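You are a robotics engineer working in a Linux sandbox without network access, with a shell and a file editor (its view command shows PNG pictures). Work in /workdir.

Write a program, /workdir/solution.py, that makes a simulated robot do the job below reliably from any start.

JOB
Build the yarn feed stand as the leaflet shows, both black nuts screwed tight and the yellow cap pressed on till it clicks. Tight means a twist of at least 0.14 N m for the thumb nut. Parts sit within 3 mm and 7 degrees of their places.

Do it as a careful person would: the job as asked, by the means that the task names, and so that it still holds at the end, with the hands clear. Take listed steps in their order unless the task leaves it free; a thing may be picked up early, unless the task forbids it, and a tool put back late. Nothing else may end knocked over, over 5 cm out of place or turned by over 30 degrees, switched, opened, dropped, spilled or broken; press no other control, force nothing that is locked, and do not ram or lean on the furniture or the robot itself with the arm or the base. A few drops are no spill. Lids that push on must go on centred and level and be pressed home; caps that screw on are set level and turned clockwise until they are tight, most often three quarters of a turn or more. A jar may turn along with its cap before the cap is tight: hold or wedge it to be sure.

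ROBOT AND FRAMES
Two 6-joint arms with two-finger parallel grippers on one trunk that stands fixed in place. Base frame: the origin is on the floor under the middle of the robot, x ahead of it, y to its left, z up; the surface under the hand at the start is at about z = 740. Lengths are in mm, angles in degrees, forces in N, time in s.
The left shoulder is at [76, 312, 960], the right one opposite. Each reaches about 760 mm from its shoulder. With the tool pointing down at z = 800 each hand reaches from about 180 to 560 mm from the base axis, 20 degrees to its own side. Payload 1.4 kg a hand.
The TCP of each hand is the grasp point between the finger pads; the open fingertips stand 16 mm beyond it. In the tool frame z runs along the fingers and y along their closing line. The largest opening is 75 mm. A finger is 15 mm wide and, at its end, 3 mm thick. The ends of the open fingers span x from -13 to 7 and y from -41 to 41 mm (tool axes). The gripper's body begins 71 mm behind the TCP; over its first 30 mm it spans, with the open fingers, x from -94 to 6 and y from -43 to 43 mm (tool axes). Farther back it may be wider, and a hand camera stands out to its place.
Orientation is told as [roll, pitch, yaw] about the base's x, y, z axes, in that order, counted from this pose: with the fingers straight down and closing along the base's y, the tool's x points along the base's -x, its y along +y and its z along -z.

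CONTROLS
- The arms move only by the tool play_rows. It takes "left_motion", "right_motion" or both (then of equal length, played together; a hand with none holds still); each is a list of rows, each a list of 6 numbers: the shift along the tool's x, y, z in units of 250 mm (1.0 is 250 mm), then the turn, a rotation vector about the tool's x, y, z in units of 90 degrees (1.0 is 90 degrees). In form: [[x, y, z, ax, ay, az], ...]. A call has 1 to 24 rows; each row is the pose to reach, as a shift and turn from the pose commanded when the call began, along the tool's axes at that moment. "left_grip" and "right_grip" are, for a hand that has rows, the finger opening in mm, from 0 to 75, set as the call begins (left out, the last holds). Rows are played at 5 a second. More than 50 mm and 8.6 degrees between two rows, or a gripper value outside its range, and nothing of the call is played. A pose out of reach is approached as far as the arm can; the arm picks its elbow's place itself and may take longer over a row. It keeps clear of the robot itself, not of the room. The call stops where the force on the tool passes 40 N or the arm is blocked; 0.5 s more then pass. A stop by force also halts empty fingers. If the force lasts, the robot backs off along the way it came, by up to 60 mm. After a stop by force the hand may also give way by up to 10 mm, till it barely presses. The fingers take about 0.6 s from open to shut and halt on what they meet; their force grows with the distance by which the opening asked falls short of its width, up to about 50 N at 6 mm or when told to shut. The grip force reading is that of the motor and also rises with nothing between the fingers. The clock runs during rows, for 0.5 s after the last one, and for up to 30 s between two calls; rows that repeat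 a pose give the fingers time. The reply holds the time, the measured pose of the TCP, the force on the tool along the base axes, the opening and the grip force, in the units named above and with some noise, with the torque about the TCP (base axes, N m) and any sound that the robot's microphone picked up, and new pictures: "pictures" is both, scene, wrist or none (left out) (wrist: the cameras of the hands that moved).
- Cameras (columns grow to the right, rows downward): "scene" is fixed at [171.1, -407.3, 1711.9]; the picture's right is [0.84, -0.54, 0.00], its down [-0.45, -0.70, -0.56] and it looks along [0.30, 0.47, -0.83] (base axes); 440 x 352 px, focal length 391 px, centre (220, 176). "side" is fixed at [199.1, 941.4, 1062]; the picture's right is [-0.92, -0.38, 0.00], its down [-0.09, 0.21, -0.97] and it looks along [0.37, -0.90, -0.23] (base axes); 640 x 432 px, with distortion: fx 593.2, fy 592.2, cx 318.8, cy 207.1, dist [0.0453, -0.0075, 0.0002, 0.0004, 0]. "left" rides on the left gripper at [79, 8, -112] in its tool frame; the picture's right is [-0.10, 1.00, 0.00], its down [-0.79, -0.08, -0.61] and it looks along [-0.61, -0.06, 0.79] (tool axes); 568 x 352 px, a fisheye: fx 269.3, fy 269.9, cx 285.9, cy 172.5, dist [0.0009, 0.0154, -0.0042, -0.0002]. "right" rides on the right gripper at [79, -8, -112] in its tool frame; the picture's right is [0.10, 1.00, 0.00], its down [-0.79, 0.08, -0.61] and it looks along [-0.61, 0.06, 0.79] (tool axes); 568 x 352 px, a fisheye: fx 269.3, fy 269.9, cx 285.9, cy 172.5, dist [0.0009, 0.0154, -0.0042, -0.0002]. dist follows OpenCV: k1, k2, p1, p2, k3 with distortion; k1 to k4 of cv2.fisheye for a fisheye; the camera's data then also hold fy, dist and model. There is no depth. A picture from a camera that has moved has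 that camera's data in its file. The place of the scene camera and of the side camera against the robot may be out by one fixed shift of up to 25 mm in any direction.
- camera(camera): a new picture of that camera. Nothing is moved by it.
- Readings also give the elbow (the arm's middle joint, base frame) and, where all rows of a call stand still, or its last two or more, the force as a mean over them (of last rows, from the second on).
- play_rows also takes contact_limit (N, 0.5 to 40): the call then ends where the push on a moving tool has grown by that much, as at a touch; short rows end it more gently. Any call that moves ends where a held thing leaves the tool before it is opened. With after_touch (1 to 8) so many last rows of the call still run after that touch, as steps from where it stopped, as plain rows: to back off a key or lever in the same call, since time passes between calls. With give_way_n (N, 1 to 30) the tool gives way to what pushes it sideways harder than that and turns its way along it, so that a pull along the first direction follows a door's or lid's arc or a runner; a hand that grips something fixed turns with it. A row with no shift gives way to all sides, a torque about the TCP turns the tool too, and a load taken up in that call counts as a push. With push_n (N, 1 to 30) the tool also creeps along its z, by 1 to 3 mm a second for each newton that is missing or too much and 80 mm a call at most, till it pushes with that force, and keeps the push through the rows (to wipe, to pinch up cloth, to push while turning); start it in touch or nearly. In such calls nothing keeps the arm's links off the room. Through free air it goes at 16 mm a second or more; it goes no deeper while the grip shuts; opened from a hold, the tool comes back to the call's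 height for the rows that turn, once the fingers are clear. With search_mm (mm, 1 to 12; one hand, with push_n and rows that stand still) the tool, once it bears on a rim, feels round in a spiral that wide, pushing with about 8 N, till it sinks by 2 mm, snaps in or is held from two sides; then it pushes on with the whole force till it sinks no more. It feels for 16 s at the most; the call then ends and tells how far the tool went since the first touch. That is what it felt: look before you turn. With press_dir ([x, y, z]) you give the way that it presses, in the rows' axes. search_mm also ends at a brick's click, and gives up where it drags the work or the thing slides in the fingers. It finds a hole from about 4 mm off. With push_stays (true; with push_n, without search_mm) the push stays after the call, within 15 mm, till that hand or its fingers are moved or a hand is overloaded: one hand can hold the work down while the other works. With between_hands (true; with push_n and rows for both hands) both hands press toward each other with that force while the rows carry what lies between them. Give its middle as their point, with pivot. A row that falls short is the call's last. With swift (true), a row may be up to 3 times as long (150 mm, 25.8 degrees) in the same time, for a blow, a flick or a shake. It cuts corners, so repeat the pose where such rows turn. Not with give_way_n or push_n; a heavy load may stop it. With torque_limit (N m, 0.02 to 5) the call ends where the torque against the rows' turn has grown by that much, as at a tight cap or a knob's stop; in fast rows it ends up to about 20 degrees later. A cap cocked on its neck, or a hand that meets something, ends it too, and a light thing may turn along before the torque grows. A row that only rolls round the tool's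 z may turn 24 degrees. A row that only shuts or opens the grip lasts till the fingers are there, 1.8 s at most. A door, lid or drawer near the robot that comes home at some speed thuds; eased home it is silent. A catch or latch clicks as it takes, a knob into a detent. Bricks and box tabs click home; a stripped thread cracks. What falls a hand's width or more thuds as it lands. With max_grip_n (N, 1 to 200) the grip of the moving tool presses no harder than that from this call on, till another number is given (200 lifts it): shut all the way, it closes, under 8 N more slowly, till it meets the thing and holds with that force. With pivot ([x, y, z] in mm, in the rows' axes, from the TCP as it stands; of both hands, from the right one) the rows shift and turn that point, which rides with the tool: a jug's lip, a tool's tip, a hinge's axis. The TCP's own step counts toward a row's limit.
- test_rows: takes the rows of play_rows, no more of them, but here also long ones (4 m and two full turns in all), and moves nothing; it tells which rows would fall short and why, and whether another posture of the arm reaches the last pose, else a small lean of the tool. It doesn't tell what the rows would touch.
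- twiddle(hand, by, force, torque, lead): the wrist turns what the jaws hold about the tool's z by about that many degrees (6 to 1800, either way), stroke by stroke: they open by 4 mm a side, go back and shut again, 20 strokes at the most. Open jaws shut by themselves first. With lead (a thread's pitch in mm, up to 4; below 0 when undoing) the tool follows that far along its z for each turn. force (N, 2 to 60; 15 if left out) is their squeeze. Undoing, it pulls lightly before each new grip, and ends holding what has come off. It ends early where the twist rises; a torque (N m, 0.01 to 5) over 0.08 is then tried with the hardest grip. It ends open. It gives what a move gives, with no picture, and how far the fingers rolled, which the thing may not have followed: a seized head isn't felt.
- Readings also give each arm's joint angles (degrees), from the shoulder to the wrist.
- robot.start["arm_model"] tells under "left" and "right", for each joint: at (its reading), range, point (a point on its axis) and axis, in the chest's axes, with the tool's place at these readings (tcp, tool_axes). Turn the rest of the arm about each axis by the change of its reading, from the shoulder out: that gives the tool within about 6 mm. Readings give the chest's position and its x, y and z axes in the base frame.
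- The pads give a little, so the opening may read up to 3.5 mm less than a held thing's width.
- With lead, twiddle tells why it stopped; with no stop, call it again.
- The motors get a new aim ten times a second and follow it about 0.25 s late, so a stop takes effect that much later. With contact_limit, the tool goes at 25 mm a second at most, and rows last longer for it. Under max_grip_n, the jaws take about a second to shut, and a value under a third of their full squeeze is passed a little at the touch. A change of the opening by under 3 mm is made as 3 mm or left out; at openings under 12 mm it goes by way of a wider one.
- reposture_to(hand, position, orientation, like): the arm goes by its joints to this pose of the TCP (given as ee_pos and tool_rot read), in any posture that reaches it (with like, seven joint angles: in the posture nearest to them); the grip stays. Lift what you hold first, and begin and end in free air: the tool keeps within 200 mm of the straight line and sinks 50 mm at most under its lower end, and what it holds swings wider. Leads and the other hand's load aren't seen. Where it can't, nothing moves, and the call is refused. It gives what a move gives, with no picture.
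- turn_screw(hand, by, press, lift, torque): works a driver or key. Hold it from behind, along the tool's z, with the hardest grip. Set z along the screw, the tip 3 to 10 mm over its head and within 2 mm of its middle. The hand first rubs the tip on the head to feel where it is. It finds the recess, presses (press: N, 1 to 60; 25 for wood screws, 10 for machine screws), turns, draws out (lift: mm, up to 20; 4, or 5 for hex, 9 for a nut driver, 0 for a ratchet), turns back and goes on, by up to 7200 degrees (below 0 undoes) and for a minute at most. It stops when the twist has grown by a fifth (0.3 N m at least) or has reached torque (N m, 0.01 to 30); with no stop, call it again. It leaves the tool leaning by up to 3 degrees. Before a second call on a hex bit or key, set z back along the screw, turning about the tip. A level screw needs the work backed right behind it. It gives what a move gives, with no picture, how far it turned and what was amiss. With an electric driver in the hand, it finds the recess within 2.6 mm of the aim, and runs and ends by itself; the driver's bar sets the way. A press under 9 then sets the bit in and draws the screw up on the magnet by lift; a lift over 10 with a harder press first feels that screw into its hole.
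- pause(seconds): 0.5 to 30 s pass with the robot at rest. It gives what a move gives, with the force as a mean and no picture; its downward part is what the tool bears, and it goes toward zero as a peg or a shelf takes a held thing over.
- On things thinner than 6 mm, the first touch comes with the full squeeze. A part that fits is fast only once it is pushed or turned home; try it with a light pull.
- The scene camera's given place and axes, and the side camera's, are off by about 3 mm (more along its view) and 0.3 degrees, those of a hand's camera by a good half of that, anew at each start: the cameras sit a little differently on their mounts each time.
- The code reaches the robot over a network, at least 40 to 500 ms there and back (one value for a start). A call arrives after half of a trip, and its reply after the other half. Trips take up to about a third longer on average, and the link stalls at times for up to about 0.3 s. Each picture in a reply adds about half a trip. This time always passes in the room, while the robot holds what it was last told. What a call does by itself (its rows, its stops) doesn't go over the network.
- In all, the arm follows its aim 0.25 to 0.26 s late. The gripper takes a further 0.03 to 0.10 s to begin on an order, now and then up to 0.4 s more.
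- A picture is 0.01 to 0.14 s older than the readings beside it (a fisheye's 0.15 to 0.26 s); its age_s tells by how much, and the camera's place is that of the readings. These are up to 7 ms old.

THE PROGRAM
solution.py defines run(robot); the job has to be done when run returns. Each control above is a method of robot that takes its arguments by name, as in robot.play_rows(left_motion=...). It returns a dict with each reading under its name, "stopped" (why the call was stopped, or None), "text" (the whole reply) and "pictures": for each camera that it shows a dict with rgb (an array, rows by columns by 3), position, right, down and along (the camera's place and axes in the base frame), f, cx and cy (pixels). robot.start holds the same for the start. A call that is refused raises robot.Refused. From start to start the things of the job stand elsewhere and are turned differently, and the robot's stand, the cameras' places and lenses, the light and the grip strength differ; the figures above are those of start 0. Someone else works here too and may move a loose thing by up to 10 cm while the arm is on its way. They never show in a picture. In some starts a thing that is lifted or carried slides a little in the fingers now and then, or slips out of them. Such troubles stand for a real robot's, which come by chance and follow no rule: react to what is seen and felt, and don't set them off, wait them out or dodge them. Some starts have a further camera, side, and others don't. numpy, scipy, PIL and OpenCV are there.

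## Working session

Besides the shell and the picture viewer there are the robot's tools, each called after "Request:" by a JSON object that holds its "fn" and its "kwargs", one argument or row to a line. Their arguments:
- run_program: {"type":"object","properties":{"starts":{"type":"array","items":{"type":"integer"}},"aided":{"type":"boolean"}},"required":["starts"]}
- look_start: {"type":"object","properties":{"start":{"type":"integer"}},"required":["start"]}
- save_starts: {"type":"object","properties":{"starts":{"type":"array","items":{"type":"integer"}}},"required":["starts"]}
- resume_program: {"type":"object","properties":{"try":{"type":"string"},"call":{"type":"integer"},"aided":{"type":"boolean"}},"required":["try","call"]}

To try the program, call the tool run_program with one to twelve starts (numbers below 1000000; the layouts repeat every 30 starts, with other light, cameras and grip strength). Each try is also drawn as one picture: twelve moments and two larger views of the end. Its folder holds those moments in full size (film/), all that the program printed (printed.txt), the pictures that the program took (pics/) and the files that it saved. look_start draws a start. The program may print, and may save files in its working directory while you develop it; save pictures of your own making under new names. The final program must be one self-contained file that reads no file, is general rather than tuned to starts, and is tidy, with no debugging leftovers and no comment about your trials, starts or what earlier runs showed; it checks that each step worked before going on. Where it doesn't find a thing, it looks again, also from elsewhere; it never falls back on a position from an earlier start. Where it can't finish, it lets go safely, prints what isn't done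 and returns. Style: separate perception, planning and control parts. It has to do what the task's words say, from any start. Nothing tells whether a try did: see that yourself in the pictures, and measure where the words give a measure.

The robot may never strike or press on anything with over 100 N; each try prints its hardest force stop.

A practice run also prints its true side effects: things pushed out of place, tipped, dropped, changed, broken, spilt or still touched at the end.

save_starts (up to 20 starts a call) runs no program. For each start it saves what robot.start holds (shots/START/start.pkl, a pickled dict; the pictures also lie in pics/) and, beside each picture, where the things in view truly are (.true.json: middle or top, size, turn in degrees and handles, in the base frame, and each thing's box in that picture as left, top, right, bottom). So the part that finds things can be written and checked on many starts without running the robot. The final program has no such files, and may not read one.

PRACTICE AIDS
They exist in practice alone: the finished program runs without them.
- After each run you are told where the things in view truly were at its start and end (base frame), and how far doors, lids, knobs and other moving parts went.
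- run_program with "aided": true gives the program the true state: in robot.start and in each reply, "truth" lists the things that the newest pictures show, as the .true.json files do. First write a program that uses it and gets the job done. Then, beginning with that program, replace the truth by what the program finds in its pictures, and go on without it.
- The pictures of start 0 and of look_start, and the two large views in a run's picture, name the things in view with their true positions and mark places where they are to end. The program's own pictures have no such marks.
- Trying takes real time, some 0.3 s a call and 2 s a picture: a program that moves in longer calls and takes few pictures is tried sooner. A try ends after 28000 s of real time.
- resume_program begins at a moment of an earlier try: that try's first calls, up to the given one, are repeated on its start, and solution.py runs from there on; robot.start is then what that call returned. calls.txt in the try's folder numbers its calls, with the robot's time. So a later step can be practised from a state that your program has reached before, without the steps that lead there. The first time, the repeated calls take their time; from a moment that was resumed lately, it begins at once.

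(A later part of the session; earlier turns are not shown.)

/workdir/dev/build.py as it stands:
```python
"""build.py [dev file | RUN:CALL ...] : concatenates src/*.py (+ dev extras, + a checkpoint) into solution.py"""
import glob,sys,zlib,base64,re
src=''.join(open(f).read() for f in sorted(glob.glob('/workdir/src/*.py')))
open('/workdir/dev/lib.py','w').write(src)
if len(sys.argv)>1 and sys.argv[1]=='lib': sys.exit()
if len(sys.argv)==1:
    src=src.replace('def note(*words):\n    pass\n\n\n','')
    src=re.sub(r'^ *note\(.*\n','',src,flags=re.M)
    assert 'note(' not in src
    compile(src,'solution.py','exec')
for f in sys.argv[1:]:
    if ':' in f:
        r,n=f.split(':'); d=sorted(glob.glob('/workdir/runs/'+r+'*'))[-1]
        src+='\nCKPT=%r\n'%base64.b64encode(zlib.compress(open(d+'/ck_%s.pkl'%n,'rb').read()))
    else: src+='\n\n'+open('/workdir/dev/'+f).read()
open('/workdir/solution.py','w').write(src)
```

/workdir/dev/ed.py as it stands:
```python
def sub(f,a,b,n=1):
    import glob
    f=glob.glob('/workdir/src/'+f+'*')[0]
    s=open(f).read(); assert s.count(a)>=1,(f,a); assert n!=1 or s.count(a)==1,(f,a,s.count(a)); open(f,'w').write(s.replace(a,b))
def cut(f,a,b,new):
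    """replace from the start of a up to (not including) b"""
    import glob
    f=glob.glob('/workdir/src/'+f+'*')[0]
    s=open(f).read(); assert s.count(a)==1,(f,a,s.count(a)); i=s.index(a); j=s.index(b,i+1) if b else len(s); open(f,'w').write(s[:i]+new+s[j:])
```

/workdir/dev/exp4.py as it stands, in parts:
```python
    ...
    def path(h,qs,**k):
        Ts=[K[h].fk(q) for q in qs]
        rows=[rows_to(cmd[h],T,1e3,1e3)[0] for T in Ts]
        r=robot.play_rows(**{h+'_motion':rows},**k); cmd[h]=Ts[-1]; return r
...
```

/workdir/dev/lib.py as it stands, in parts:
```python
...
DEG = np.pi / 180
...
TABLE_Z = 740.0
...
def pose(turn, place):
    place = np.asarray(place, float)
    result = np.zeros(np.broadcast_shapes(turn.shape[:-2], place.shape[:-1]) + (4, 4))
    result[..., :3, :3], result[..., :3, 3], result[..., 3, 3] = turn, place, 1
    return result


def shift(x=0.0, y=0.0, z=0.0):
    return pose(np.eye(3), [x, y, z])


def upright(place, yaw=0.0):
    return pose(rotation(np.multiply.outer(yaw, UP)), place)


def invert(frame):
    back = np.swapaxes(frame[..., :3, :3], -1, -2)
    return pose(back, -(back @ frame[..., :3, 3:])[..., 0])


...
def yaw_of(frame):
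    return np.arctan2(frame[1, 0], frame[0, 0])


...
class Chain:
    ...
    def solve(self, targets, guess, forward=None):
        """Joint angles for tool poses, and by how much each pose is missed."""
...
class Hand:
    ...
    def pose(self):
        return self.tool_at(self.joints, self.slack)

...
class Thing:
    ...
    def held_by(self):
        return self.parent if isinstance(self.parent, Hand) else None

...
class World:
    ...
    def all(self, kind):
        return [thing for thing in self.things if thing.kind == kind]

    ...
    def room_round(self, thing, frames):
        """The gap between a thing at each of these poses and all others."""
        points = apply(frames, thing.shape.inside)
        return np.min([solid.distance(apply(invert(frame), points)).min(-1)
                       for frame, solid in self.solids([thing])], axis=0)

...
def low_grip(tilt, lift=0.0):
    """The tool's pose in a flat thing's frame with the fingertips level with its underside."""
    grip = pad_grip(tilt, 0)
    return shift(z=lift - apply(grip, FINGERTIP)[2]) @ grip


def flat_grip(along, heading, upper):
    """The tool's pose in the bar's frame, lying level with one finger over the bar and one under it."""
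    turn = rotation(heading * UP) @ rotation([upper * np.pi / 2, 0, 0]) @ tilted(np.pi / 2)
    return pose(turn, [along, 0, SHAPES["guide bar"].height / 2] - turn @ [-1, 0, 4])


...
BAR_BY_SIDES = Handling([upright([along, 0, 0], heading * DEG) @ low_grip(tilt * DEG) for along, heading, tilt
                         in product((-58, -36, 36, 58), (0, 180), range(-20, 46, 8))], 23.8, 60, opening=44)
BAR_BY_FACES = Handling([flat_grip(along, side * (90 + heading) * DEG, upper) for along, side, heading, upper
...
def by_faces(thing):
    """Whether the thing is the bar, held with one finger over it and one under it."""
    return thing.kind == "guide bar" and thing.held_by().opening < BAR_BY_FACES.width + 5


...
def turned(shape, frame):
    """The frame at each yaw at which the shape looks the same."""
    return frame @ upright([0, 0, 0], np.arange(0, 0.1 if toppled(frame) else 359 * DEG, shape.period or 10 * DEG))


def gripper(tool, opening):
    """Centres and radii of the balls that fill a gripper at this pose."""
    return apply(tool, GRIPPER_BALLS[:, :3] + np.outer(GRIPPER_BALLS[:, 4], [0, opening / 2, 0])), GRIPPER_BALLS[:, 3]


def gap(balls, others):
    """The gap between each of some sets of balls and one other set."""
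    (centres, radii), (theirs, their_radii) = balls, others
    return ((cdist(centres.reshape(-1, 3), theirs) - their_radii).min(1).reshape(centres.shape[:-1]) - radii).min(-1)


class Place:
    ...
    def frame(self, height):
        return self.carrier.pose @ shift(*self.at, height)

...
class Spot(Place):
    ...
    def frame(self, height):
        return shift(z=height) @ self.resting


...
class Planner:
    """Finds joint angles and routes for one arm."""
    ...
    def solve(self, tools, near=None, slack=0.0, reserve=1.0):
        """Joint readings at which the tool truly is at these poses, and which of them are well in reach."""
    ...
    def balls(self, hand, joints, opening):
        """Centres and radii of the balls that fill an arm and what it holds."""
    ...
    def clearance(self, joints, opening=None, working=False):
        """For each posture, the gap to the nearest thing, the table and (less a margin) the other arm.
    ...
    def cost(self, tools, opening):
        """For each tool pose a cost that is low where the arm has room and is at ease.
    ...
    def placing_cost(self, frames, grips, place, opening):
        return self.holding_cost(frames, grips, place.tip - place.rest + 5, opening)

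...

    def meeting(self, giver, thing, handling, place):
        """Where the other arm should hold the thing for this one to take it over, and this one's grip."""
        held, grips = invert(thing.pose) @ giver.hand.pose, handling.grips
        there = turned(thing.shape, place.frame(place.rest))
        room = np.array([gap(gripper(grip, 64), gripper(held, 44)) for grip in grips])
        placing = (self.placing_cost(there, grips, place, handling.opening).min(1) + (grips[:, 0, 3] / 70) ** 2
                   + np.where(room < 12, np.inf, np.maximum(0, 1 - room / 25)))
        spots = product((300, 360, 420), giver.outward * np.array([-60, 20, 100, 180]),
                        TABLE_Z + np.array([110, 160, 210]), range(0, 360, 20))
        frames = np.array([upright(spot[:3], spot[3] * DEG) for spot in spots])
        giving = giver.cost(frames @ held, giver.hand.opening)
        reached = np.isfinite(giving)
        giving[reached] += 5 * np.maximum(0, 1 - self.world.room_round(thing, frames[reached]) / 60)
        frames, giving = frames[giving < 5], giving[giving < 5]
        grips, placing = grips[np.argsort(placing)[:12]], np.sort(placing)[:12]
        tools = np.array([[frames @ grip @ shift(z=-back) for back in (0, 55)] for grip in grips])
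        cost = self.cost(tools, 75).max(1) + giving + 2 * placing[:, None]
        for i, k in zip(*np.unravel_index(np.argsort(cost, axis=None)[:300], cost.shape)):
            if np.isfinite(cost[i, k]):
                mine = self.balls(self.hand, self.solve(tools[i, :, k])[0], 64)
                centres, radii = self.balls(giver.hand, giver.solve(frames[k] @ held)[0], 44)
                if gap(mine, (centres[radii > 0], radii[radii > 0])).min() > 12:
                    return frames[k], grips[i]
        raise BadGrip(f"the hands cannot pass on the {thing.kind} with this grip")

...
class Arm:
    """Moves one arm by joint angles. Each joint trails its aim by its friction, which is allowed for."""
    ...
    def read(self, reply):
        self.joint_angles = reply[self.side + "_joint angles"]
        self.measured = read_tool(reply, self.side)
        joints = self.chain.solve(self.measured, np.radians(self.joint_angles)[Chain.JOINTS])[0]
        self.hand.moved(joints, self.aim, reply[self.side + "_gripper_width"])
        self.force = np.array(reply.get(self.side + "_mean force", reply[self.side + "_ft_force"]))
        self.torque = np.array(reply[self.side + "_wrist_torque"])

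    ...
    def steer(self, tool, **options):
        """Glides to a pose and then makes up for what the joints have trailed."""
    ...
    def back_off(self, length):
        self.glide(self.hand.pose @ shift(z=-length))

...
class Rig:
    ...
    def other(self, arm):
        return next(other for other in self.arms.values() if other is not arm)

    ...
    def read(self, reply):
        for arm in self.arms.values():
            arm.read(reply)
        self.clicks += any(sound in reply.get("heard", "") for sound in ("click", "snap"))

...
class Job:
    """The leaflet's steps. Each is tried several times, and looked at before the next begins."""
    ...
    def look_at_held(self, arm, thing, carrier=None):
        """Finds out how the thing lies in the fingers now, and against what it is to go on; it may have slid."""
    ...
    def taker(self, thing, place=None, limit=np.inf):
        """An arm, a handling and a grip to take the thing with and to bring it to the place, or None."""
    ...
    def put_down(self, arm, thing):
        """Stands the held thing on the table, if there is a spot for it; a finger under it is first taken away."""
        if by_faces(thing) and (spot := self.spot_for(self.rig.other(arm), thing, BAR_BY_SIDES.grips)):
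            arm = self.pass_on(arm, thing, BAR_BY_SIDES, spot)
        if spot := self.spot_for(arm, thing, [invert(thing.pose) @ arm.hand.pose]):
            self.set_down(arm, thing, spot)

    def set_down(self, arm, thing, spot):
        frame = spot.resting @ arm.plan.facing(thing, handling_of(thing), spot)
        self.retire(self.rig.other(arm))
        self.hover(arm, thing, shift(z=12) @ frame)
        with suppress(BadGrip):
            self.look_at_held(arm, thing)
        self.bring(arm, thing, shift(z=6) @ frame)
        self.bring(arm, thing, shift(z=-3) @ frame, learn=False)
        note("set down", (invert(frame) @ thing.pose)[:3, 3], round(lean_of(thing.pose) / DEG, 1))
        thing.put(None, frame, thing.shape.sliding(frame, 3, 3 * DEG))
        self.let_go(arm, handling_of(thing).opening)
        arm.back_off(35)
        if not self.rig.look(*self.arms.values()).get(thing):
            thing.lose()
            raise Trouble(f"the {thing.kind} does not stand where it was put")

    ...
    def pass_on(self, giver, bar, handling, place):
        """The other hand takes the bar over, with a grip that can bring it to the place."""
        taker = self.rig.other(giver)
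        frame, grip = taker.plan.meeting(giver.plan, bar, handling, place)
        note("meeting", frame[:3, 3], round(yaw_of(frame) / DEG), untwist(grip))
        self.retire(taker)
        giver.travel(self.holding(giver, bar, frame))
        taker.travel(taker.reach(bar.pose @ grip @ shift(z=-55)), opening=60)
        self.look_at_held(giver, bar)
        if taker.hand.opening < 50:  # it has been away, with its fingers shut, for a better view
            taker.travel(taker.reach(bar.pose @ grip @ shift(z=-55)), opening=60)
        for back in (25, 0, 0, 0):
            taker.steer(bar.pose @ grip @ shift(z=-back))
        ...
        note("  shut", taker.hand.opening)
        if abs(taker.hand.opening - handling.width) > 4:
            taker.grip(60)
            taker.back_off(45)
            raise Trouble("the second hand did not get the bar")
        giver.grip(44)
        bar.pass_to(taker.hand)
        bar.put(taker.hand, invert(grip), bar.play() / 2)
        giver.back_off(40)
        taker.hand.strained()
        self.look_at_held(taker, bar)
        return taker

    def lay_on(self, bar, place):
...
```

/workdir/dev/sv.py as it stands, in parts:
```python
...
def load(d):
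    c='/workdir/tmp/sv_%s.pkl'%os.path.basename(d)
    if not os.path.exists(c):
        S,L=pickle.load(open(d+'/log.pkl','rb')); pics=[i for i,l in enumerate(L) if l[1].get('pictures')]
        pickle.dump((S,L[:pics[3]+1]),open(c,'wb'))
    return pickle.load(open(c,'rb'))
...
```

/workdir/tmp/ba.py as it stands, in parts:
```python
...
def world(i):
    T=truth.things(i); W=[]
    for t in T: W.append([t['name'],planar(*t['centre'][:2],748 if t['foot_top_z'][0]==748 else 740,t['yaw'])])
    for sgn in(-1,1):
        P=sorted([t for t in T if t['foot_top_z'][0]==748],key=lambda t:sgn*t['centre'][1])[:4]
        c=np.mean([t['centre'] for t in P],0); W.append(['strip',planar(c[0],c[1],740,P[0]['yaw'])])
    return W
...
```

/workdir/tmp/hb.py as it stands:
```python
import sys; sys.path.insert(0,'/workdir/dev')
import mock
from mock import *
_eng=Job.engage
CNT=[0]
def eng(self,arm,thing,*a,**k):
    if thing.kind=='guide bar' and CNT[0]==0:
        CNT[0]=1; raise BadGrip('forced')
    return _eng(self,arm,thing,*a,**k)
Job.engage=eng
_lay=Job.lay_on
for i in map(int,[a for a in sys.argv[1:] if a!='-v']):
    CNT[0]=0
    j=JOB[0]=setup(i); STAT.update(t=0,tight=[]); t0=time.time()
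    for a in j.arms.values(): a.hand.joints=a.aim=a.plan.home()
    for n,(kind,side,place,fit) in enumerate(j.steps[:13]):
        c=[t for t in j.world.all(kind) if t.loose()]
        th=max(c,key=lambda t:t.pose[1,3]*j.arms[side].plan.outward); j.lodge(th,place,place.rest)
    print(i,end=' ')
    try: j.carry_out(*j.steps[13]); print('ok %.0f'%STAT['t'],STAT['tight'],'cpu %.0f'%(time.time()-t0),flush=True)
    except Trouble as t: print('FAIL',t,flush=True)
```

```bash
cd /workdir && for s in 330 335 342 344 350 353; do echo == $s; sed -n '/forced/,/set down/p' runs/032_start$s/notes.txt | grep -E "meeting|held|set down|STOP|SHORT" | cut -c1-120; done; sed -n '/set down/,$p' runs/032_start353/notes.txt | grep -B8 -A3 "TROUBLE" | cut -c1-150 | head -30; grep -B30 "not go over" runs/032_start344/notes.txt | cut -c1-120 | head -48
```

```text
== 330
[81 185] meeting [420.  60. 950.] -60 [-38.14   0.    17.43   0.     2.79   0.  ]
[86 198] held guide bar True True [26.85 -6.73 27.67] 12.8 0.96
[94 212] held guide bar True True [-29.99   0.28  27.35] 23.6 0.68
[98 224] held guide bar True True [-29.97   0.22  27.28] 23.6 0.68
[100 231] set down [-1.65 -2.62  1.49] 0.5
== 335
[81 199] meeting [420.  60. 950.] 120 [38.14  0.   17.43  3.09  0.   -0.55]
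[86 212] held guide bar True True [25.61 -6.74 28.06] 12.8 1.08
[94 226] held guide bar True True [-31.68  -0.06  29.37] 23.4 0.65
[98 239] held guide bar True True [-31.49  -0.17  29.36] 23.4 0.65
[100 247] set down [-1.04  0.73  0.77] 0.3
== 342
[92 204] meeting [420.  60. 950.] -40 [33.86  0.   17.43  0.    2.79  0.  ]
[97 220] held guide bar True True [ 54.48   6.84 -17.48] 12.6 0.87
[106 234] held guide bar True True [39.74 -0.1   2.78] 23.5 0.78
[110 251] held guide bar True True [40.79 -0.08  2.14] 23.5 0.78
[112 258] set down [-0.2  -1.83  2.01] 0.3
== 344
[84 215] meeting [420.  60. 950.] -60 [-38.14   0.    17.43   0.     2.79   0.  ]
[89 234] held guide bar True True [27.13 -6.61 27.3 ] 12.6 1.04
[97 249] held guide bar True True [-30.89   0.14  26.86] 23.5 0.59
[102 269] held guide bar True True [-30.8   -0.    26.93] 23.5 0.64
[104 277] set down [-1.07  1.3   0.2 ] 0.2
== 350
[87 198] meeting [420.  60. 950.] -60 [-39.34   0.    17.41   0.     2.65   0.  ]
[92 211] held guide bar True True [25.95 -6.52 27.39] 12.5 0.93
[100 224] held guide bar True True [-27.9   -0.11  33.27] 23.6 0.64
[104 236] held guide bar True True [-27.93  -0.12  33.22] 23.6 0.64
[106 243] set down [-1.7  -4.46  0.3 ] 0.8
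== 353
[91 222] meeting [420.  60. 950.] -80 [32.66  0.   17.41  0.    2.65  0.  ]
[97 240] held guide bar True True [ 42.41   7.04 -32.4 ] 12.6 1.01
[105 254] held guide bar True True [35.79  0.6  -2.5 ] 23.7 0.75
[105 254] meeting [420. 180. 950.] -40 [-33.69  -3.42   6.45  -1.55  -0.27   0.27]
[115 308] held guide bar False True [35.78  0.6  -2.5 ] 23.5 2.01
[119 323] held guide bar False True [35.78  0.6  -2.49] 23.5 2.75
[121 327] held guide bar True True [28.59 -0.14 31.94] 23.5 0.67
[123 331] meeting [420. 180. 950.] 100 [-37.81   3.71   6.45   1.5    0.55   0.55]
[129 356] held guide bar True True [28.63 -0.16 31.83] 23.5 0.69
[138 372] held guide bar True True [27.94 -6.52 27.04] 12.6 0.91
[144 390] held guide bar True True [27.03 -6.5  27.77] 12.6 0.89
[146 395] held guide bar True True [26.91 -6.46 27.12] 12.6 0.57
[146 395] checkpoint guide bar held
[151 404] held guide bar True True [26.66 -6.43 27.36] 12.6 0.56
[173 457] held cap True True [ 9.65  0.25 17.37] 21.0 0.87
[175 462] held cap True True [ 9.93  0.22 17.37] 21.0 0.34
[175 462] checkpoint cap held
[145 390] held guide bar True True [34.78  6.83 -6.96] 12.9 0.54
[146 395]    entered? [ 0.17 -0.52] 8.3 8.3 [-1.4 -0.5 -0.5]
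[147 397]    tenon [-0.47 -1.72] 0.1 [-1.63 -2.09  2.12]
[148 402]    rub [2.25 0.22] -0.0 [-1.4 -0.7  1.2]
[149 404]    tenon [-0.87 -0.87] -0.1 [-1.63 -1.42  0.96]
[150 410]    rub [ 0.78 -0.47] -0.2 [-0.7 -1.1  0.8]
[151 412]    tenon [ 0.08 -0.86] 0.0 [-1.74 -1.79  1.4 ]
[152 417]    rub [-2.53 -0.73] -0.2 [-0.6 -0.6  1.7]
[153 418] held guide bar True True [34.64  6.81 -7.06] 12.9 0.58
[154 421]    tenon [0.33 0.04] -0.9 [-1.2  -1.73 -0.27]
[155 426]    rub [-0.51 -0.15] -0.6 [-0.1  0.1  1.3]
[156 428]    tenon [0.29 0.  ] -0.7 [-1.05 -1.25  0.51]
[157 434]    rub [ 1.33 -0.76] -0.6 [-0.2 -1.6  1.6]
[158 436]    tenon [0.67 0.06] -0.8 [-1.78 -1.39  0.74]
[159 441]    rub [2.52 0.46] -0.7 [0.9 0.3 0. ]
[160 442] held guide bar True True [34.75  6.83 -6.84] 12.9 0.57
[161 445]    tenon [-1.19  0.05] -1.4 [ 1.69  2.89 -2.64]
[162 451]    rub [-2.48 -1.06] -0.2 [ 0.  -0.2  1.7]
[163 452]    tenon [-1.18 -1.57] 0.0 [-2.18 -2.45  1.14]
[164 458]    rub [ 0.38 -1.6 ] -0.4 [-0.6 -0.5  2.5]
[165 460]    tenon [-1.32 -0.8 ] -0.4 [-1.25 -0.81  0.78]
[166 466]    rub [-3.11 -2.38] -0.2 [-0.2 -1.   2.9]
[167 467] held guide bar True True [34.8   6.84 -6.74] 12.9 0.59
[168 469]    tenon [ 0.38 -0.36] -0.2 [-2.12 -2.53  1.09]
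[169 475]    rub [-0.53 -0.79] -0.4 [ 0.2 -1.   1.5]
[170 477]    tenon [ 0.2  -0.29] -0.3 [-1.7  -2.23  0.83]
[171 482]    rub [ 0.86 -1.23] -0.5 [-1.2  0.4  1.2]
[172 484]    tenon [ 0.02 -0.18] -1.0 [-1.59 -1.69  0.84]
[173 490]    rub [2.04 0.41] -0.7 [-0.7 -0.4  2.2]
[174 491] held guide bar True True [34.75  6.84 -6.64] 12.9 0.57
[174 491] TROUBLE the bar does not go over the tenon
```

```bash
cd /workdir && cat > tmp/dbgm.py <<'EOF'
_m=Planner.meeting
def m(self,giver,thing,handling,place):
    if handling is BAR_BY_SIDES:
        held, grips = invert(thing.pose) @ giver.hand.pose, handling.grips
        there = turned(thing.shape, place.frame(place.rest))
        room = np.array([gap(gripper(grip, 64), gripper(held, 44)) for grip in grips])
        pl=self.placing_cost(there, grips, place, handling.opening).min(1)
        np.set_printoptions(precision=1,suppress=True,linewidth=200)
        print('held',held[:3,3],held[:3,2],'spot',place.resting[:3,3],'limits',np.degrees(self.chain.limits))
        print('room',room.reshape(8,9)); print('pl',pl.reshape(8,9))
        spots = product((300, 360, 420), giver.outward * np.array([-60, 20, 100, 180]),
                        TABLE_Z + np.array([110, 160, 210]), range(0, 360, 20))
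        frames = np.array([upright(spot[:3], spot[3] * DEG) for spot in spots])
        giving = giver.cost(frames @ held, giver.hand.opening)
        reached = np.isfinite(giving)
        giving[reached] += 5 * np.maximum(0, 1 - self.world.room_round(thing, frames[reached]) / 60)
        ok=(room>12)&np.isfinite(pl)
        for f,g in zip(frames[giving<5],giving[giving<5]):
            c=self.cost(f@grips[ok],75); i=c.argmin()
            mine = self.balls(self.hand, self.solve(f@grips[ok][i]@shift(z=np.array(0)))[0], 64)
            qg=giver.solve(f @ held)[0]
            centres, radii = self.balls(giver.hand, qg, 44)
            print(f[:3,3],round(yaw_of(f)/DEG),round(g,1),np.degrees(qg).round(),c.min().round(1),gap(mine, (centres[radii > 0], radii[radii > 0])).min().round())
        raise SystemExit
    return _m(self,giver,thing,handling,place)
Planner.meeting=m
EOF
PRE="$(cat tmp/dbgm.py)" python3 dev/ov.py 032_start346 45 200 2>&1 | tail -42 | cut -c1-200
```

```text
guide bar: forced
held [57.7  1.4  6.5] [ 0.6 -0.8 -0. ] spot [350.   0. 740.] limits [[-148.  -88.    2.  -88.    2. -118.]
 [ 173.  118.  175.   88.  178.  118.]]
room [[-11.3 -11.6 -11.7 -11.7 -12.3 -13.  -13.6 -15.3 -17.1]
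 [-22.2 -18.8 -15.5 -13.8 -12.  -10.8 -10.3 -10.8 -11. ]
 [-15.   -7.1   2.5   9.8   9.    7.3   4.9   2.1  -1.8]
 [-10.8  -4.7  -0.1   4.5   7.5   9.9  11.3   7.1  -0.8]
 [ -6.6  -9.4  -8.7 -12.  -10.7 -13.1 -10.3 -12.4  -8.9]
 [ -9.4  -9.8 -10.3 -13.4  -9.9  -9.1 -10.3  -8.5  -7.1]
 [ -5.6  -3.6  -5.3  -6.5  -9.9  -7.1  -9.4 -11.5 -14.2]
 [-14.  -12.4 -10.   -8.2  -5.5  -8.4  -6.9  -4.3  -5.8]]
pl [[0.3 0.3 0.3 0.4 0.5 0.6 0.8 1.1 1.5]
 [inf inf 0.3 0.2 0.3 0.4 0.5 0.7 0.9]
 [0.3 0.3 0.3 0.3 0.4 0.6 0.7 1.  1.3]
 [inf 1.3 0.2 0.3 0.3 0.4 0.6 0.7 1. ]
 [inf 1.3 0.2 0.3 0.3 0.4 0.6 0.7 1. ]
 [0.3 0.3 0.3 0.3 0.4 0.6 0.7 1.  1.3]
 [inf inf 0.3 0.2 0.3 0.4 0.5 0.7 0.9]
 [0.3 0.3 0.3 0.4 0.5 0.6 0.8 1.1 1.5]]
.py", line 1250, in solve
    joints, miss = self.chain.solve(tools, near, lambda q: self.hand.tool_at(q, slack))
                   ~~~~~~~~~~~~~~~~^^^^^^^^^^^^^^^^^^^^^^^^^^^^^^^^^^^^^^^^^^^^^^^^^^^^
  File "solution.py", line 241, in solve
    if np.abs(miss).max() < 0.02:
       ~~~~~~~~~~~~~~~~^^
    return umr_maximum(a, axis, None, out, keepdims, initial, where)
ValueError: zero-size array to reduction operation maximum which has no identity
```

```bash
cd /workdir && sed -n '/^\[105 /,/^\[123 /p' runs/032_start353/notes.txt | cut -c1-150; sed -n '/not go over/,$p' runs/032_start344/notes.txt | cut -c1-120 | head -24; python3 - <<'EOF'
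import pickle,numpy as np
S,L=pickle.load(open('/workdir/runs/032_start344/log.pkl','rb'))
for n in range(140,200):
    r=L[n-1][2]
    if L[n-1][1].get('pictures'):
        t={x['name']:x for x in r['truth']}
        print(n,[(k,t[k].get('middle'),t[k].get('turn', t[k].get('turn_deg'))) for k in t if k in('guide bar','square mast','feed stand base')])
print(t['guide bar'])
EOF
```

```text
[105 254] shifted right guide bar [1.2 0.5 1.1 1.9 1.  0.4] 0.75 41
[105 254] held guide bar True True [35.79  0.6  -2.5 ] 23.7 0.75
[105 254] meeting [420. 180. 950.] -40 [-33.69  -3.42   6.45  -1.55  -0.27   0.27]
[115 308] held guide bar False True [35.78  0.6  -2.5 ] 23.5 2.01
[119 323] held guide bar False True [35.78  0.6  -2.49] 23.5 2.75
[121 327] shifted left guide bar [ 22.1  -1.8 -26.6  -1.5 -47.9   2.3] 0.65 44
[121 327] held guide bar True True [28.59 -0.14 31.94] 23.5 0.67
[121 327] TROUBLE a pose is out of the right arm's reach
[123 331] meeting [420. 180. 950.] 100 [-37.81   3.71   6.45   1.5    0.55   0.55]
[174 491] TROUBLE the bar does not go over the tenon
[182 508] held guide bar True True [34.24  6.94 -6.48] 12.9 0.84
[184 513] shifted right guide bar [ 6.2 -0.7 -0.2 -1.   0.3  3.1] 0.72 11
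[184 513] held guide bar True True [32.98  6.89 -6.77] 12.9 0.57
[184 513] checkpoint guide bar held
[185 517]    entered? [0.22 1.08] 0.3 0.3 [-0.7  0.2  0.7]
[187 524]    entered? [ 1.41 -1.82] 0.9 0.8 [ 0.01 -0.28  1.41]
[188 530]    entered? [ 1.35 -4.14] 0.6 0.6 [-0.7 -1.9  1.6]
[190 536] held guide bar True True [34.29  6.69 -6.82] 12.9 0.51
[191 540]    entered? [0.68 0.47] 0.5 0.5 [-1.3 -1.6  0.9]
[192 545]    entered? [ 1.2  -1.17] 9.8 9.8 [-0.2  0.2  1.3]
[193 547]    tenon [0.46 0.06] -0.2 [-2.19 -2.6   1.98]
[194 553]    rub [-1.07  0.11] -0.3 [-1.5 -2.1  1.6]
[195 555]    tenon [ 0.11 -0.21] -0.1 [-1.96 -2.93  2.58]
[196 560]    rub [ 1.34 -0.82] -0.5 [-0.2  0.   1.3]
[197 562]    tenon [-0.89 -0.7 ] -0.3 [-0.91 -1.79  2.26]
[198 568]    rub [ 2.55 -1.78] 11.1 [-0.4 -0.2 -0.8]
[199 569]    lower [-0.75  0.12  0.44] [-2.11 -2.29  1.41]
[201 572] held guide bar True True [34.42  6.59 -7.36] 12.9 0.55
[201 572] check on [0.25 0.05 0.7 ]
[205 579] confirm True [-0.01 -0.02  0.73] 0.1
[205 579] checkpoint cap right
[205 579] taker [np.float64(0.5)]
[205 579] plan right cap 40
141 [('feed stand base', None, None), ('square mast', None, None), ('guide bar', None, None)]
143 [('feed stand base', None, None), ('square mast', None, None), ('guide bar', None, None)]
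145 [('feed stand base', None, None), ('square mast', None, None), ('guide bar', None, None)]
153 [('feed stand base', None, None), ('square mast', None, None), ('guide bar', None, None)]
160 [('feed stand base', None, None), ('square mast', None, None), ('guide bar', None, None)]
167 [('feed stand base', None, None), ('square mast', None, None), ('guide bar', None, None)]
174 [('feed stand base', None, None), ('square mast', None, None), ('guide bar', None, None)]
182 [('feed stand base', None, None), ('square mast', None, None), ('guide bar', None, None)]
184 [('feed stand base', None, None), ('square mast', None, None), ('guide bar', None, None)]
187 [('feed stand base', None, None), ('square mast', None, None), ('guide bar', None, None)]
190 [('feed stand base', None, None), ('square mast', None, None), ('guide bar', None, None)]
{'name': 'guide bar', 'centre': [544.0, 29.0, 949.0], 'size': [210.0, 24.0, 13.0], 'yaw': 89.0, 'tilt': 1, 'foot_top_z': [941.0, 956.0]}
```

```bash
cd /workdir && python3 - <<'EOF'
import pickle,numpy as np
S,L=pickle.load(open('/workdir/runs/032_start344/log.pkl','rb'))
for n in range(140,206):
    r=L[n-1][2]
    if L[n-1][1].get('pictures'):
        t={x['name']:x for x in r['truth']}
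        print(n,[(k[:6],t[k].get('centre'),t[k].get('yaw'),t[k].get('tilt')) for k in t if k in('guide bar','square mast','feed stand base')])
EOF
grep -n "TENON\|\"mast\"" src/b_models.py; grep -h "tenon\|   rub" runs/031*/notes.txt runs/032*/notes.txt | wc -l; for d in runs/031* runs/032*; do echo -n "$(basename $d):$(grep -c '  tenon' $d/notes.txt) "; done
```

```text
141 [('feed s', [505.0, 30.0, 779.0], -90.0, 0), ('square', [541.0, 31.0, 846.0], -90.0, 1), ('guide ', [539.0, 30.0, 944.0], 89.0, 1)]
143 [('feed s', [505.0, 30.0, 779.0], -90.0, 0), ('square', [541.0, 32.0, 846.0], -90.0, 2), ('guide ', [538.0, 31.0, 944.0], 90.0, 1)]
145 [('feed s', [505.0, 30.0, 779.0], -90.0, 0), ('square', [540.0, 30.0, 845.0], -90.0, 0), ('guide ', [542.0, 33.0, 948.0], 89.0, 2)]
153 [('feed s', [505.0, 30.0, 779.0], -90.0, 0), ('square', [540.0, 31.0, 846.0], -90.0, 1), ('guide ', [538.0, 32.0, 934.0], 90.0, 2)]
160 [('feed s', [505.0, 30.0, 779.0], -90.0, 0), ('square', [541.0, 29.0, 846.0], -90.0, 1), ('guide ', [539.0, 29.0, 934.0], 89.0, 2)]
167 [('feed s', [505.0, 30.0, 779.0], -90.0, 0), ('square', [540.0, 30.0, 846.0], -90.0, 0), ('guide ', [538.0, 31.0, 934.0], 90.0, 1)]
174 [('feed s', [505.0, 30.0, 779.0], -90.0, 0), ('square', [541.0, 29.0, 846.0], -90.0, 1), ('guide ', [540.0, 28.0, 934.0], 89.0, 1)]
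182 [('feed s', [505.0, 30.0, 779.0], -90.0, 0), ('square', [540.0, 30.0, 845.0], -90.0, 0), ('guide ', [537.0, 23.0, 965.0], 88.0, 1)]
184 [('feed s', [505.0, 30.0, 779.0], -90.0, 0), ('square', [540.0, 30.0, 845.0], -90.0, 0), ('guide ', [539.0, 28.0, 948.0], 89.0, 0)]
187 [('feed s', [505.0, 30.0, 779.0], -90.0, 0), ('square', [542.0, 30.0, 846.0], -90.0, 1), ('guide ', [540.0, 28.0, 944.0], 88.0, 1)]
190 [('feed s', [505.0, 30.0, 779.0], -90.0, 0), ('square', [540.0, 30.0, 845.0], -90.0, 0), ('guide ', [544.0, 29.0, 949.0], 89.0, 1)]
201 [('feed s', [505.0, 30.0, 779.0], -90.0, 0), ('square', [540.0, 30.0, 846.0], -90.0, 0), ('guide ', [539.0, 30.0, 921.0], 89.0, 0)]
205 [('feed s', [505.0, 30.0, 779.0], -90.0, 0), ('square', [540.0, 30.0, 845.0], -90.0, 0), ('guide ', [540.0, 30.0, 921.0], 89.0, 0)]
82:MAST_SHOULDER, TENON_TOP, PIN_TOP, MAST_IN_BLOCK = 159.1, 172.2, 182.7, 6.0
107:    "mast": Shape([Box(9, 9, 0, MAST_SHOULDER), Box(4.8, 4.8, MAST_SHOULDER, TENON_TOP),
108:                   Drum(2.7, TENON_TOP, PIN_TOP)], period=np.pi / 2),
115:WEIGHTS = {"mast": 1.3, "guide bar": 0.85, "red cone": 0.65, "blue cone": 0.65}  # the other parts are light
117:       "cap": 1, "wax ring": 2, "tension disc": 2, "thumb nut": 2, "brass weight": 2, "mast": 1}
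113
031_start1020:0 031_start1026:2 031_start1028:1 031_start1029:1 031_start313:1 031_start314:3 031_start315:1 031_start316:3 031_start317:6 031_start318:1 031_start319:2 031_start320:1 032_start330:3 032_start333:0 032_start335:1 032_start342:1 032_start344:15 032_start346:0 032_start350:1 032_start353:1 
```

```bash
cd /workdir && grep -n "np.abs(miss).max()" -B12 -A10 src/a_geometry.py && cat > tmp/room.py <<'EOF'
import sys; sys.path.insert(0,'/workdir/dev')
from lib import *
np.set_printoptions(precision=0,suppress=True,linewidth=200)
al=list(range(-88,89,8)); tl=list(range(-20,46,8))
for along,h in product((36,58),(-40,-20,0,20,40)):
    held=flat_grip(along,(90+h)*DEG,1)
    R=np.array([[[gap(gripper(upright([a,0,0],hd*DEG)@low_grip(t*DEG),64),gripper(held,44)) for t in tl] for hd in (0,180)] for a in al])
    print(along,h,held[:3,2].round(1),R[:,:,2:].max((1,2)))
print(al)
EOF
python3 tmp/room.py
```

```text
229-        points, axes = self.skeleton(links)
230-        lever = apply(links[..., 5, :, :] @ self.tool, point)[..., None, :] - points
231-        return np.swapaxes(np.concatenate([np.cross(axes, lever), axes], -1), -1, -2)
232-
233-    def solve(self, targets, guess, forward=None):
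234-        """Joint angles for tool poses, and by how much each pose is missed."""
235-        joints = np.array(np.broadcast_to(guess, targets.shape[:-2] + (6,)))
236-        weight = np.repeat([1.0, 200.0], 3)
237-        for _ in range(25):
238-            tool = (forward or self.forward)(joints)
239-            turn = targets[..., :3, :3] @ np.swapaxes(tool[..., :3, :3], -1, -2)
240-            miss = untwist(pose(turn, targets[..., :3, 3] - tool[..., :3, 3])) * weight
241:            if np.abs(miss).max() < 0.02:
242-                break
243-            slope = self.jacobian(joints) * weight[:, None]
244-            back = np.swapaxes(slope, -1, -2)
245-            step = np.linalg.solve(back @ slope + 20 * np.eye(6), back @ miss[..., None])[..., 0]
246-            step /= np.maximum(1, np.abs(step).max(-1, keepdims=True) / 0.35)
247-            joints = np.clip(joints + step, *self.limits)
248-        return joints, np.linalg.norm(miss, axis=-1)
36 -40 [ 1.  1. -0.] [-15.  -7.   1.   8.  15.  17.  20.  16.  10.   4.  -2.  -8.  -7.  -7.  -5.  -4.  -3.   2.   9.  17.  25.  33.  41.]
36 -20 [ 0.  1. -0.] [24. 24. 24. 25. 28. 31. 31. 31. 30. 23. 15.  8.  1. -5. -6. -5. -3. -3. -1.  6. 13. 20. 27.]
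36 0 [ 0.  1. -0.] [67. 64. 62. 60. 59. 59. 59. 53. 45. 37. 29. 21. 14.  6. -1. -6. -6. -7. -6. -6. -3.  4.  9.]
36 20 [-0.  1. -0.] [108. 103.  95.  87.  80.  72.  65.  58.  51.  44.  38.  31.  23.  16.   8.   3.  -4.  -6.  -7.  -8.  -8.  -9.  -9.]
36 40 [-1.  1. -0.] [109. 102.  94.  87.  79.  72.  65.  58.  51.  45.  39.  34.  29.  23.  17.  11.   5.   0.  -5.  -7.  -9.  -9. -11.]
58 -40 [ 1.  1. -0.] [-21. -21. -19. -13.  -5.   3.  10.  16.  19.  18.  15.   8.   3.  -4.  -8.  -7.  -6.  -4.  -4.  -2.   4.  11.  19.]
58 -20 [ 0.  1. -0.] [29. 26. 24. 24. 24. 24. 26. 29. 31. 32. 32. 28. 21. 13.  7. -0. -6. -6. -4. -3. -3.  0.  7.]
58 0 [ 0.  1. -0.] [77. 73. 69. 66. 63. 61. 60. 59. 59. 58. 51. 43. 35. 27. 19. 12.  4. -3. -6. -6. -7. -6. -6.]
58 20 [-0.  1. -0.] [123. 117. 112. 107. 101.  93.  86.  78.  71.  63.  56.  49.  43.  36.  29.  21.  14.   7.   2.  -5.  -6.  -6.  -7.]
58 40 [-1.  1. -0.] [130. 123. 115. 107. 100.  93.  85.  78.  70.  63.  56.  50.  44.  38.  33.  28.  21.  16.   9.   5.  -2.  -5.  -8.]
[-88, -80, -72, -64, -56, -48, -40, -32, -24, -16, -8, 0, 8, 16, 24, 32, 40, 48, 56, 64, 72, 80, 88]
```

```bash
cd /workdir && cat > tmp/e2.py <<'EOF'
import sys; sys.path.insert(0,'/workdir/dev')
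from ed import *
sub('d','in product((-58, -36, 36, 58), (0, 180), range(-20, 46, 8))]','in product((-40, -24, 24, 40), (0, 180), range(-20, 46, 8))]')
sub('a','if np.abs(miss).max() < 0.02:','if np.all(np.abs(miss) < 0.02):')
sub('d','''    def meeting(self, giver, thing, handling, place):
''','''    def meeting(self, giver, thing, handling, place, retreat):
''')
sub('d','''        giving = giver.cost(frames @ held, giver.hand.opening)
''','''        giving = giver.cost(np.array([frames @ held @ shift(z=-back) for back in (0, retreat)]), 44).max(0)
''')
sub('f','''        taker = self.rig.other(giver)
        frame, grip = taker.plan.meeting(giver.plan, bar, handling, place)
''','''        taker, retreat = self.rig.other(giver), 75 if by_faces(bar) else 40  # level fingers may lie along the bar
        frame, grip = taker.plan.meeting(giver.plan, bar, handling, place, retreat)
''')
sub('f','giver.back_off(40)','giver.back_off(retreat)')
sub('f','''            arm = self.pass_on(arm, thing, BAR_BY_SIDES, spot)
''','''            with suppress(BadGrip):
                self.pass_on(arm, thing, BAR_BY_SIDES, spot)
            arm = self.arms[thing.held_by().side]
''')
EOF
python3 tmp/e2.py; cp dev/lib.py tmp/lib_prev.py; python3 dev/build.py lib
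cat > tmp/hb5.py <<'EOF'
import sys; sys.path.insert(0,'/workdir/dev')
import mock
from mock import *
np.set_printoptions(precision=0,suppress=True,linewidth=200)
_m=Planner.meeting
def m(self,giver,thing,handling,place,retreat):
    try: f,g=_m(self,giver,thing,handling,place,retreat)
    except BadGrip: print('NOMEET',retreat,end=' '); raise
    s=''
    if retreat==40:
        f0,g0=_m(self,giver,thing,handling,place,0); s='same' if np.allclose(f,f0) and np.allclose(g,g0) else 'CHANGED from %s %.0f %s'%(f0[:3,3],yaw_of(f0)/DEG,np.allclose(g,g0))
    print('|',retreat,f[:3,3],round(yaw_of(f)/DEG),s,end=' '); return f,g
Planner.meeting=m
_b=Arm.back_off
def b(self,l):
    _b(self,l)
    if sys._getframe(1).f_code.co_name=='pass_on': print('cl %.0f'%self.plan.clearance(self.hand.joints[None])[0],end=' ')
Arm.back_off=b
exec(open('tmp/hb.py').read().split('from mock import *')[1])
EOF
(python3 tmp/hb5.py $(seq 0 14) > tmp/hb1.txt 2>&1 &) ; (python3 tmp/hb5.py $(seq 15 29) > tmp/hb2.txt 2>&1 &) ; sleep 345; cat tmp/hb1.txt tmp/hb2.txt | tr '\n' ' ' | sed 's/guide bar: forced//g; s/\(cpu [0-9]*\) /\n/g' | cut -c1-260
```

```text
0 | 40 [420. 180. 950.] 140 same cl 17  NOMEET 75 ok 87 [] 
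1 | 40 [420. 180. 950.] 140 same cl 19  NOMEET 75 ok 87 [] 
2 | 40 [420. 180. 950.] 120 CHANGED from [420. 180. 950.] 100 True cl 19  | 75 [420.  60. 950.] 120  cl 32 | 40 [420. 180. 950.] -80 same cl 18 ok 169 [] 
3 | 40 [420. 180. 900.] 120 CHANGED from [420. 180. 950.] 120 True guide bar: there is no clear route for the right arm | 40 [420. 180. 900.] 120 CHANGED from [420. 180. 950.] 120 True cl 11  NOMEET 75 ok 104 ['pass_on -4(67,8)'] 
4 | 40 [420. 180. 950.] 160 same cl 14  NOMEET 75 ok 84 [] 
5 | 40 [420. 180. 900.] -60 CHANGED from [420. 180. 950.] -60 True cl 10  NOMEET 75 ok 91 ['pass_on 2(67,8)'] 
6 | 40 [420. 180. 950.] -80 same cl 16  | 75 [420.  60. 950.] -60  cl 34 | 40 [420. 180. 950.] 100 same cl 19 ok 168 [] 
7 | 40 [420. 180. 950.] 140 same cl 17  NOMEET 75 ok 84 [] 
8 | 40 [420. 180. 950.] 140 same cl 17  NOMEET 75 ok 87 [] 
9 | 40 [420. 180. 950.] -80 same cl 17  | 75 [420.  60. 950.] -60  cl 34 | 40 [ 360. -180.  900.] -20 CHANGED from [ 300. -180.  950.] 0 False cl 20 ok 172 [] 
10 | 40 [420. 180. 950.] -60 same cl 9  | 75 [420.  60. 950.] -60  cl 29 | 40 [420. 180. 950.] 100 same cl 19 ok 170 [] 
11 | 40 [420. 180. 950.] 140 same cl 19  NOMEET 75 ok 85 [] 
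12 | 40 [420. 180. 950.] 120 same cl 10  | 75 [420.  60. 950.] 120  cl 29 | 40 [420. 180. 950.] -80 CHANGED from [420. 180. 900.] 120 False cl 18 ok 176 [] 
13 | 40 [420. 180. 950.] 160 same cl 13  NOMEET 75 ok 85 [] 
14 | 40 [420. 180. 950.] 100 same cl 19  | 75 [420.  60. 950.] 120  cl 32 | 40 [420. 180. 950.] -80 same cl 18 ok 170 [] 
15 | 40 [420. 180. 950.] -80 same cl 17  | 75 [360.  60. 950.] -40  cl 36 | 40 [420. 180. 950.] 100 same cl 19 ok 169 [] 
16 | 40 [420. 180. 950.] 100 same cl 18  | 75 [420.  60. 950.] 120  cl 32 | 40 [420. 180. 950.] -80 same cl 18 ok 167 [] 
17 | 40 [420. 180. 950.] 120 same cl 9  | 75 [420.  60. 950.] 120  cl 32 | 40 [420. 180. 950.] -80 same cl 18 ok 168 [] 
18 | 40 [420. 180. 950.] -60 same cl 14  | 75 [420.  60. 950.] -60  cl 34 | 40 [420. 180. 950.] 100 same cl 19 ok 167 [] 
19 | 40 [420. 180. 950.] 100 same cl 18  | 75 [420.  60. 950.] 120  cl 32 | 40 [420. 180. 950.] -80 same cl 18 ok 170 [] 
20 | 40 [420. 180. 950.] 160 same cl 13  NOMEET 75 ok 85 [] 
21 | 40 [420. 180. 950.] 160 same cl 13  NOMEET 75 ok 87 [] 
22 | 40 [420. 180. 950.] -60 same cl 9  | 75 [420.  60. 950.] -40  cl 43 | 40 [420. 180. 950.] 100 same cl 19 ok 171 [] 
23 | 40 [420. 180. 950.] -80 same cl 16  | 75 [360.  60. 950.] -40  cl 36 | 40 [420. 180. 950.] 100 same cl 19 ok 170 [] 
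24 | 40 [360. 180. 950.] 140 same cl 9  | 75 [420.  60. 950.] 140  cl 44 | 40 [420. 180. 950.] -80 same cl 18 ok 166 [] 
25 | 40 [420. 180. 950.] 140 same cl 14  NOMEET 75 ok 86 [] 
26 | 40 [420. 180. 950.] 120 same cl 19  | 75 [420.  60. 950.] 140  cl 45 | 40 [420. 180. 950.] -80 same cl 19 ok 165 [] 
27 | 40 [420. 180. 950.] -20 same cl 11  NOMEET 75 ok 84 [] 
28 | 40 [420. 180. 950.] -80 same cl 16  | 75 [420.  60. 950.] -60  cl 34 | 40 [420. 180. 950.] 100 same cl 19 ok 171 [] 
29 | 40 [420. 180. 950.] 140 same cl 17  NOMEET 75 ok 87 [] 
```

```bash
cd /workdir && cat > tmp/e3.py <<'EOF'
import sys; sys.path.insert(0,'/workdir/dev')
from ed import *
sub('d','''    def meeting(self, giver, thing, handling, place, retreat):
''','''    def meeting(self, giver, thing, handling, place):
''')
sub('d','''        giving = giver.cost(np.array([frames @ held @ shift(z=-back) for back in (0, retreat)]), 44).max(0)
''','''        giving = giver.cost(frames @ held, giver.hand.opening)
''')
sub('f','''        taker, retreat = self.rig.other(giver), 75 if by_faces(bar) else 40  # level fingers may lie along the bar
        frame, grip = taker.plan.meeting(giver.plan, bar, handling, place, retreat)
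''','''        taker = self.rig.other(giver)
        frame, grip = taker.plan.meeting(giver.plan, bar, handling, place)
''')
sub('f','''        giver.back_off(retreat)
''','''        giver.back_off(40)
        if not by_faces(bar):  # a level hand can back off no farther, and may still lie along the bar
            taker.steer(shift(*45 * giver.hand.pose[:3, 2]) @ taker.hand.pose)
''')
sub('f','''        self.look_at_held(taker, bar)
        return taker
''','''        self.look_at_held(taker, bar)
        return taker
''')
EOF
python3 tmp/e3.py; python3 dev/build.py lib
cat > tmp/hb5.py <<'EOF'
import sys; sys.path.insert(0,'/workdir/dev')
import mock
from mock import *
np.set_printoptions(precision=0,suppress=True,linewidth=200)
_m=Planner.meeting
def m(self,giver,thing,handling,place):
    try: f,g=_m(self,giver,thing,handling,place)
    except BadGrip: print('NOMEET',end=' '); raise
    print('|',f[:3,3],round(yaw_of(f)/DEG),end=' '); return f,g
Planner.meeting=m
_p=Job.pass_on
def p(self,giver,*a):
    t=_p(self,giver,*a); print('cl %.0f'%giver.plan.clearance(giver.hand.joints[None])[0],end=' ')
    if a[1] is BAR_BY_SIDES: print(np.degrees(giver.hand.joints)[2:4],np.degrees(t.hand.joints)[2:4],end=' ')
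    return t
Job.pass_on=p
exec(open('tmp/hb.py').read().split('from mock import *')[1])
EOF
(python3 tmp/hb5.py $(seq 0 14) > tmp/hb1.txt 2>&1 &) ; (python3 tmp/hb5.py $(seq 15 29) > tmp/hb2.txt 2>&1 &) ; sleep 300; cat tmp/hb1.txt tmp/hb2.txt | tr '\n' ' ' | sed 's/guide bar: forced//g; s/\(cpu [0-9]*\) /\n/g' | cut -c1-220
```

```text
0 | [420. 180. 950.] 140 cl 17  | [420.  60. 950.] 120 cl 2 [150. -87.] [87. 51.] | [420. 180. 950.] -80 cl 17 ok 174 [] 
1 | [420. 180. 950.] 140 cl 19  | [420.  60. 950.] 120 cl 2 [150. -87.] [86. 52.] | [420. 180. 900.] 120 cl 13 ok 184 ['pass_on 4(67,8)'] 
2 | [420. 180. 950.] 100 cl 18  | [420.  60. 950.] 120 cl 42 [130. -75.] [79. 62.] | [420. 180. 950.] -80 cl 18 ok 169 [] 
3 | [420. 180. 950.] 120 cl 11  | [420.  60. 900.] 100 cl -9 [136. -88.] [59. 70.] | [420. 180. 950.] -80 cl 18 ok 195 ['pass_on -2(67,8)'] 
4 | [420. 180. 950.] 160 cl 14  | [420.  60. 950.] 140 cl -2 [148. -86.] [94. 35.] | [420. 180. 900.] 120 cl 15 ok 184 [] 
5 | [420. 180. 950.] -60 cl 14  | [420.  60. 900.] -80 cl -9 [136. -88.] [59. 70.] | [420. 180. 950.] 100 cl 19 ok 188 ['pass_on 2(67,8)'] 
6 | [420. 180. 950.] -80 cl 16  | [420.  60. 950.] -60 cl 40 [130. -75.] [80. 61.] | [420. 180. 950.] 100 cl 19 ok 168 [] 
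7 | [420. 180. 950.] 140 cl 17  | [420.  60. 950.] 120 cl 2 [150. -87.] [86. 52.] | [420. 180. 950.] -80 cl 17 ok 175 [] 
8 | [420. 180. 950.] 140 cl 17  | [420.  60. 950.] 120 cl 2 [150. -87.] [86. 52.] | [420. 180. 950.] -80 cl 17 ok 176 [] 
9 | [420. 180. 950.] -80 cl 17  | [420.  60. 950.] -60 cl 39 [130. -75.] [91. 51.] | [420. 180. 950.] 100 cl 18 ok 168 [] 
10 | [420. 180. 950.] -60 cl 9  | [420.  60. 950.] -60 cl 36 [129. -75.] [79. 53.] | [420. 180. 950.] 100 cl 19 ok 172 [] 
11 | [420. 180. 950.] 140 cl 19  | [420.  60. 950.] 120 cl 2 [150. -87.] [86. 52.] | [420. 180. 900.] 120 cl 15 ok 183 ['pass_on 5(67,9)'] 
12 | [420. 180. 950.] 120 cl 10  | [420.  60. 950.] 120 cl 36 [129. -75.] [91. 51.] | [420. 180. 900.] 120 cl 15 ok 177 ['pass_on -1(68,9)'] 
13 | [420. 180. 950.] 160 cl 13  | [420.  60. 950.] 140 cl -2 [148. -85.] [94. 35.] | [420. 180. 950.] -80 cl 18 ok 182 [] 
14 | [420. 180. 950.] 100 cl 19  | [420.  60. 950.] 120 cl 42 [130. -75.] [79. 62.] | [420. 180. 950.] -80 cl 18 ok 174 [] 
15 | [420. 180. 950.] -80 cl 17  | [360.  60. 950.] -60 cl 36 [145. -83.] [87. 65.] | [420. 180. 950.] 100 cl 19 ok 168 [] 
16 | [420. 180. 950.] 100 cl 18  | [420.  60. 950.] 120 cl 40 [130. -75.] [80. 61.] | [420. 180. 950.] -80 cl 18 ok 176 [] 
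17 | [420. 180. 950.] 120 cl 9  | [420.  60. 950.] 120 cl 40 [130. -75.] [80. 61.] | [420. 180. 950.] -80 cl 18 ok 175 [] 
18 | [420. 180. 950.] -60 cl 14  | [420.  60. 950.] -60 cl 40 [130. -75.] [91. 51.] | [420. 180. 950.] 100 cl 19 ok 171 [] 
19 | [420. 180. 950.] 100 cl 18  | [420.  60. 950.] 120 cl 40 [130. -75.] [80. 61.] | [420. 180. 950.] -80 cl 18 ok 176 [] 
20 | [420. 180. 950.] 160 cl 13  | [420.  60. 950.] 140 cl -2 [148. -86.] [67. 62.] | [420. 180. 900.] 120 cl 15 ok 193 [] 
21 | [420. 180. 950.] 160 cl 13  | [420.  60. 950.] 140 cl -2 [148. -85.] [94. 34.] | [420. 180. 950.] -80 cl 17 ok 182 [] 
22 | [420. 180. 950.] -60 cl 9  | [420.  60. 950.] -60 cl 37 [144. -83.] [85. 42.] | [420. 180. 950.] 100 cl 19 ok 179 [] 
23 | [420. 180. 950.] -80 cl 16  | [360.  60. 950.] -60 cl 36 [144. -83.] [87. 65.] | [420. 180. 950.] 100 cl 19 ok 173 [] 
24 | [360. 180. 950.] 140 cl 9  | [420.  60. 950.] 120 cl 30 [145. -84.] [76. 62.] | [420. 180. 950.] -80 cl 17 ok 172 [] 
25 | [420. 180. 950.] 140 cl 14  | [420.  60. 950.] 120 cl 2 [150. -87.] [86. 52.] | [420. 180. 950.] -80 cl 17 ok 178 [] 
26 | [420. 180. 950.] 120 cl 19  | [360.  60. 950.] 140 cl 43 [142. -82.] [89. 64.] | [420. 180. 950.] -80 cl 19 ok 168 [] 
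27 | [420. 180. 950.] -20 cl 11  | [420.  60. 950.] -40 cl -2 [148. -86.] [67. 62.] | [420. 180. 950.] 100 cl 18 ok 173 [] 
28 | [420. 180. 950.] -80 cl 16  | [420.  60. 950.] -60 cl 40 [130. -75.] [80. 61.] | [420. 180. 950.] 100 cl 19 ok 168 [] 
29 | [420. 180. 950.] 140 cl 17  | [420.  60. 950.] 120 cl 2 [150. -87.] [86. 52.] | [420. 180. 950.] -80 cl 18 ok 175 [] 
```

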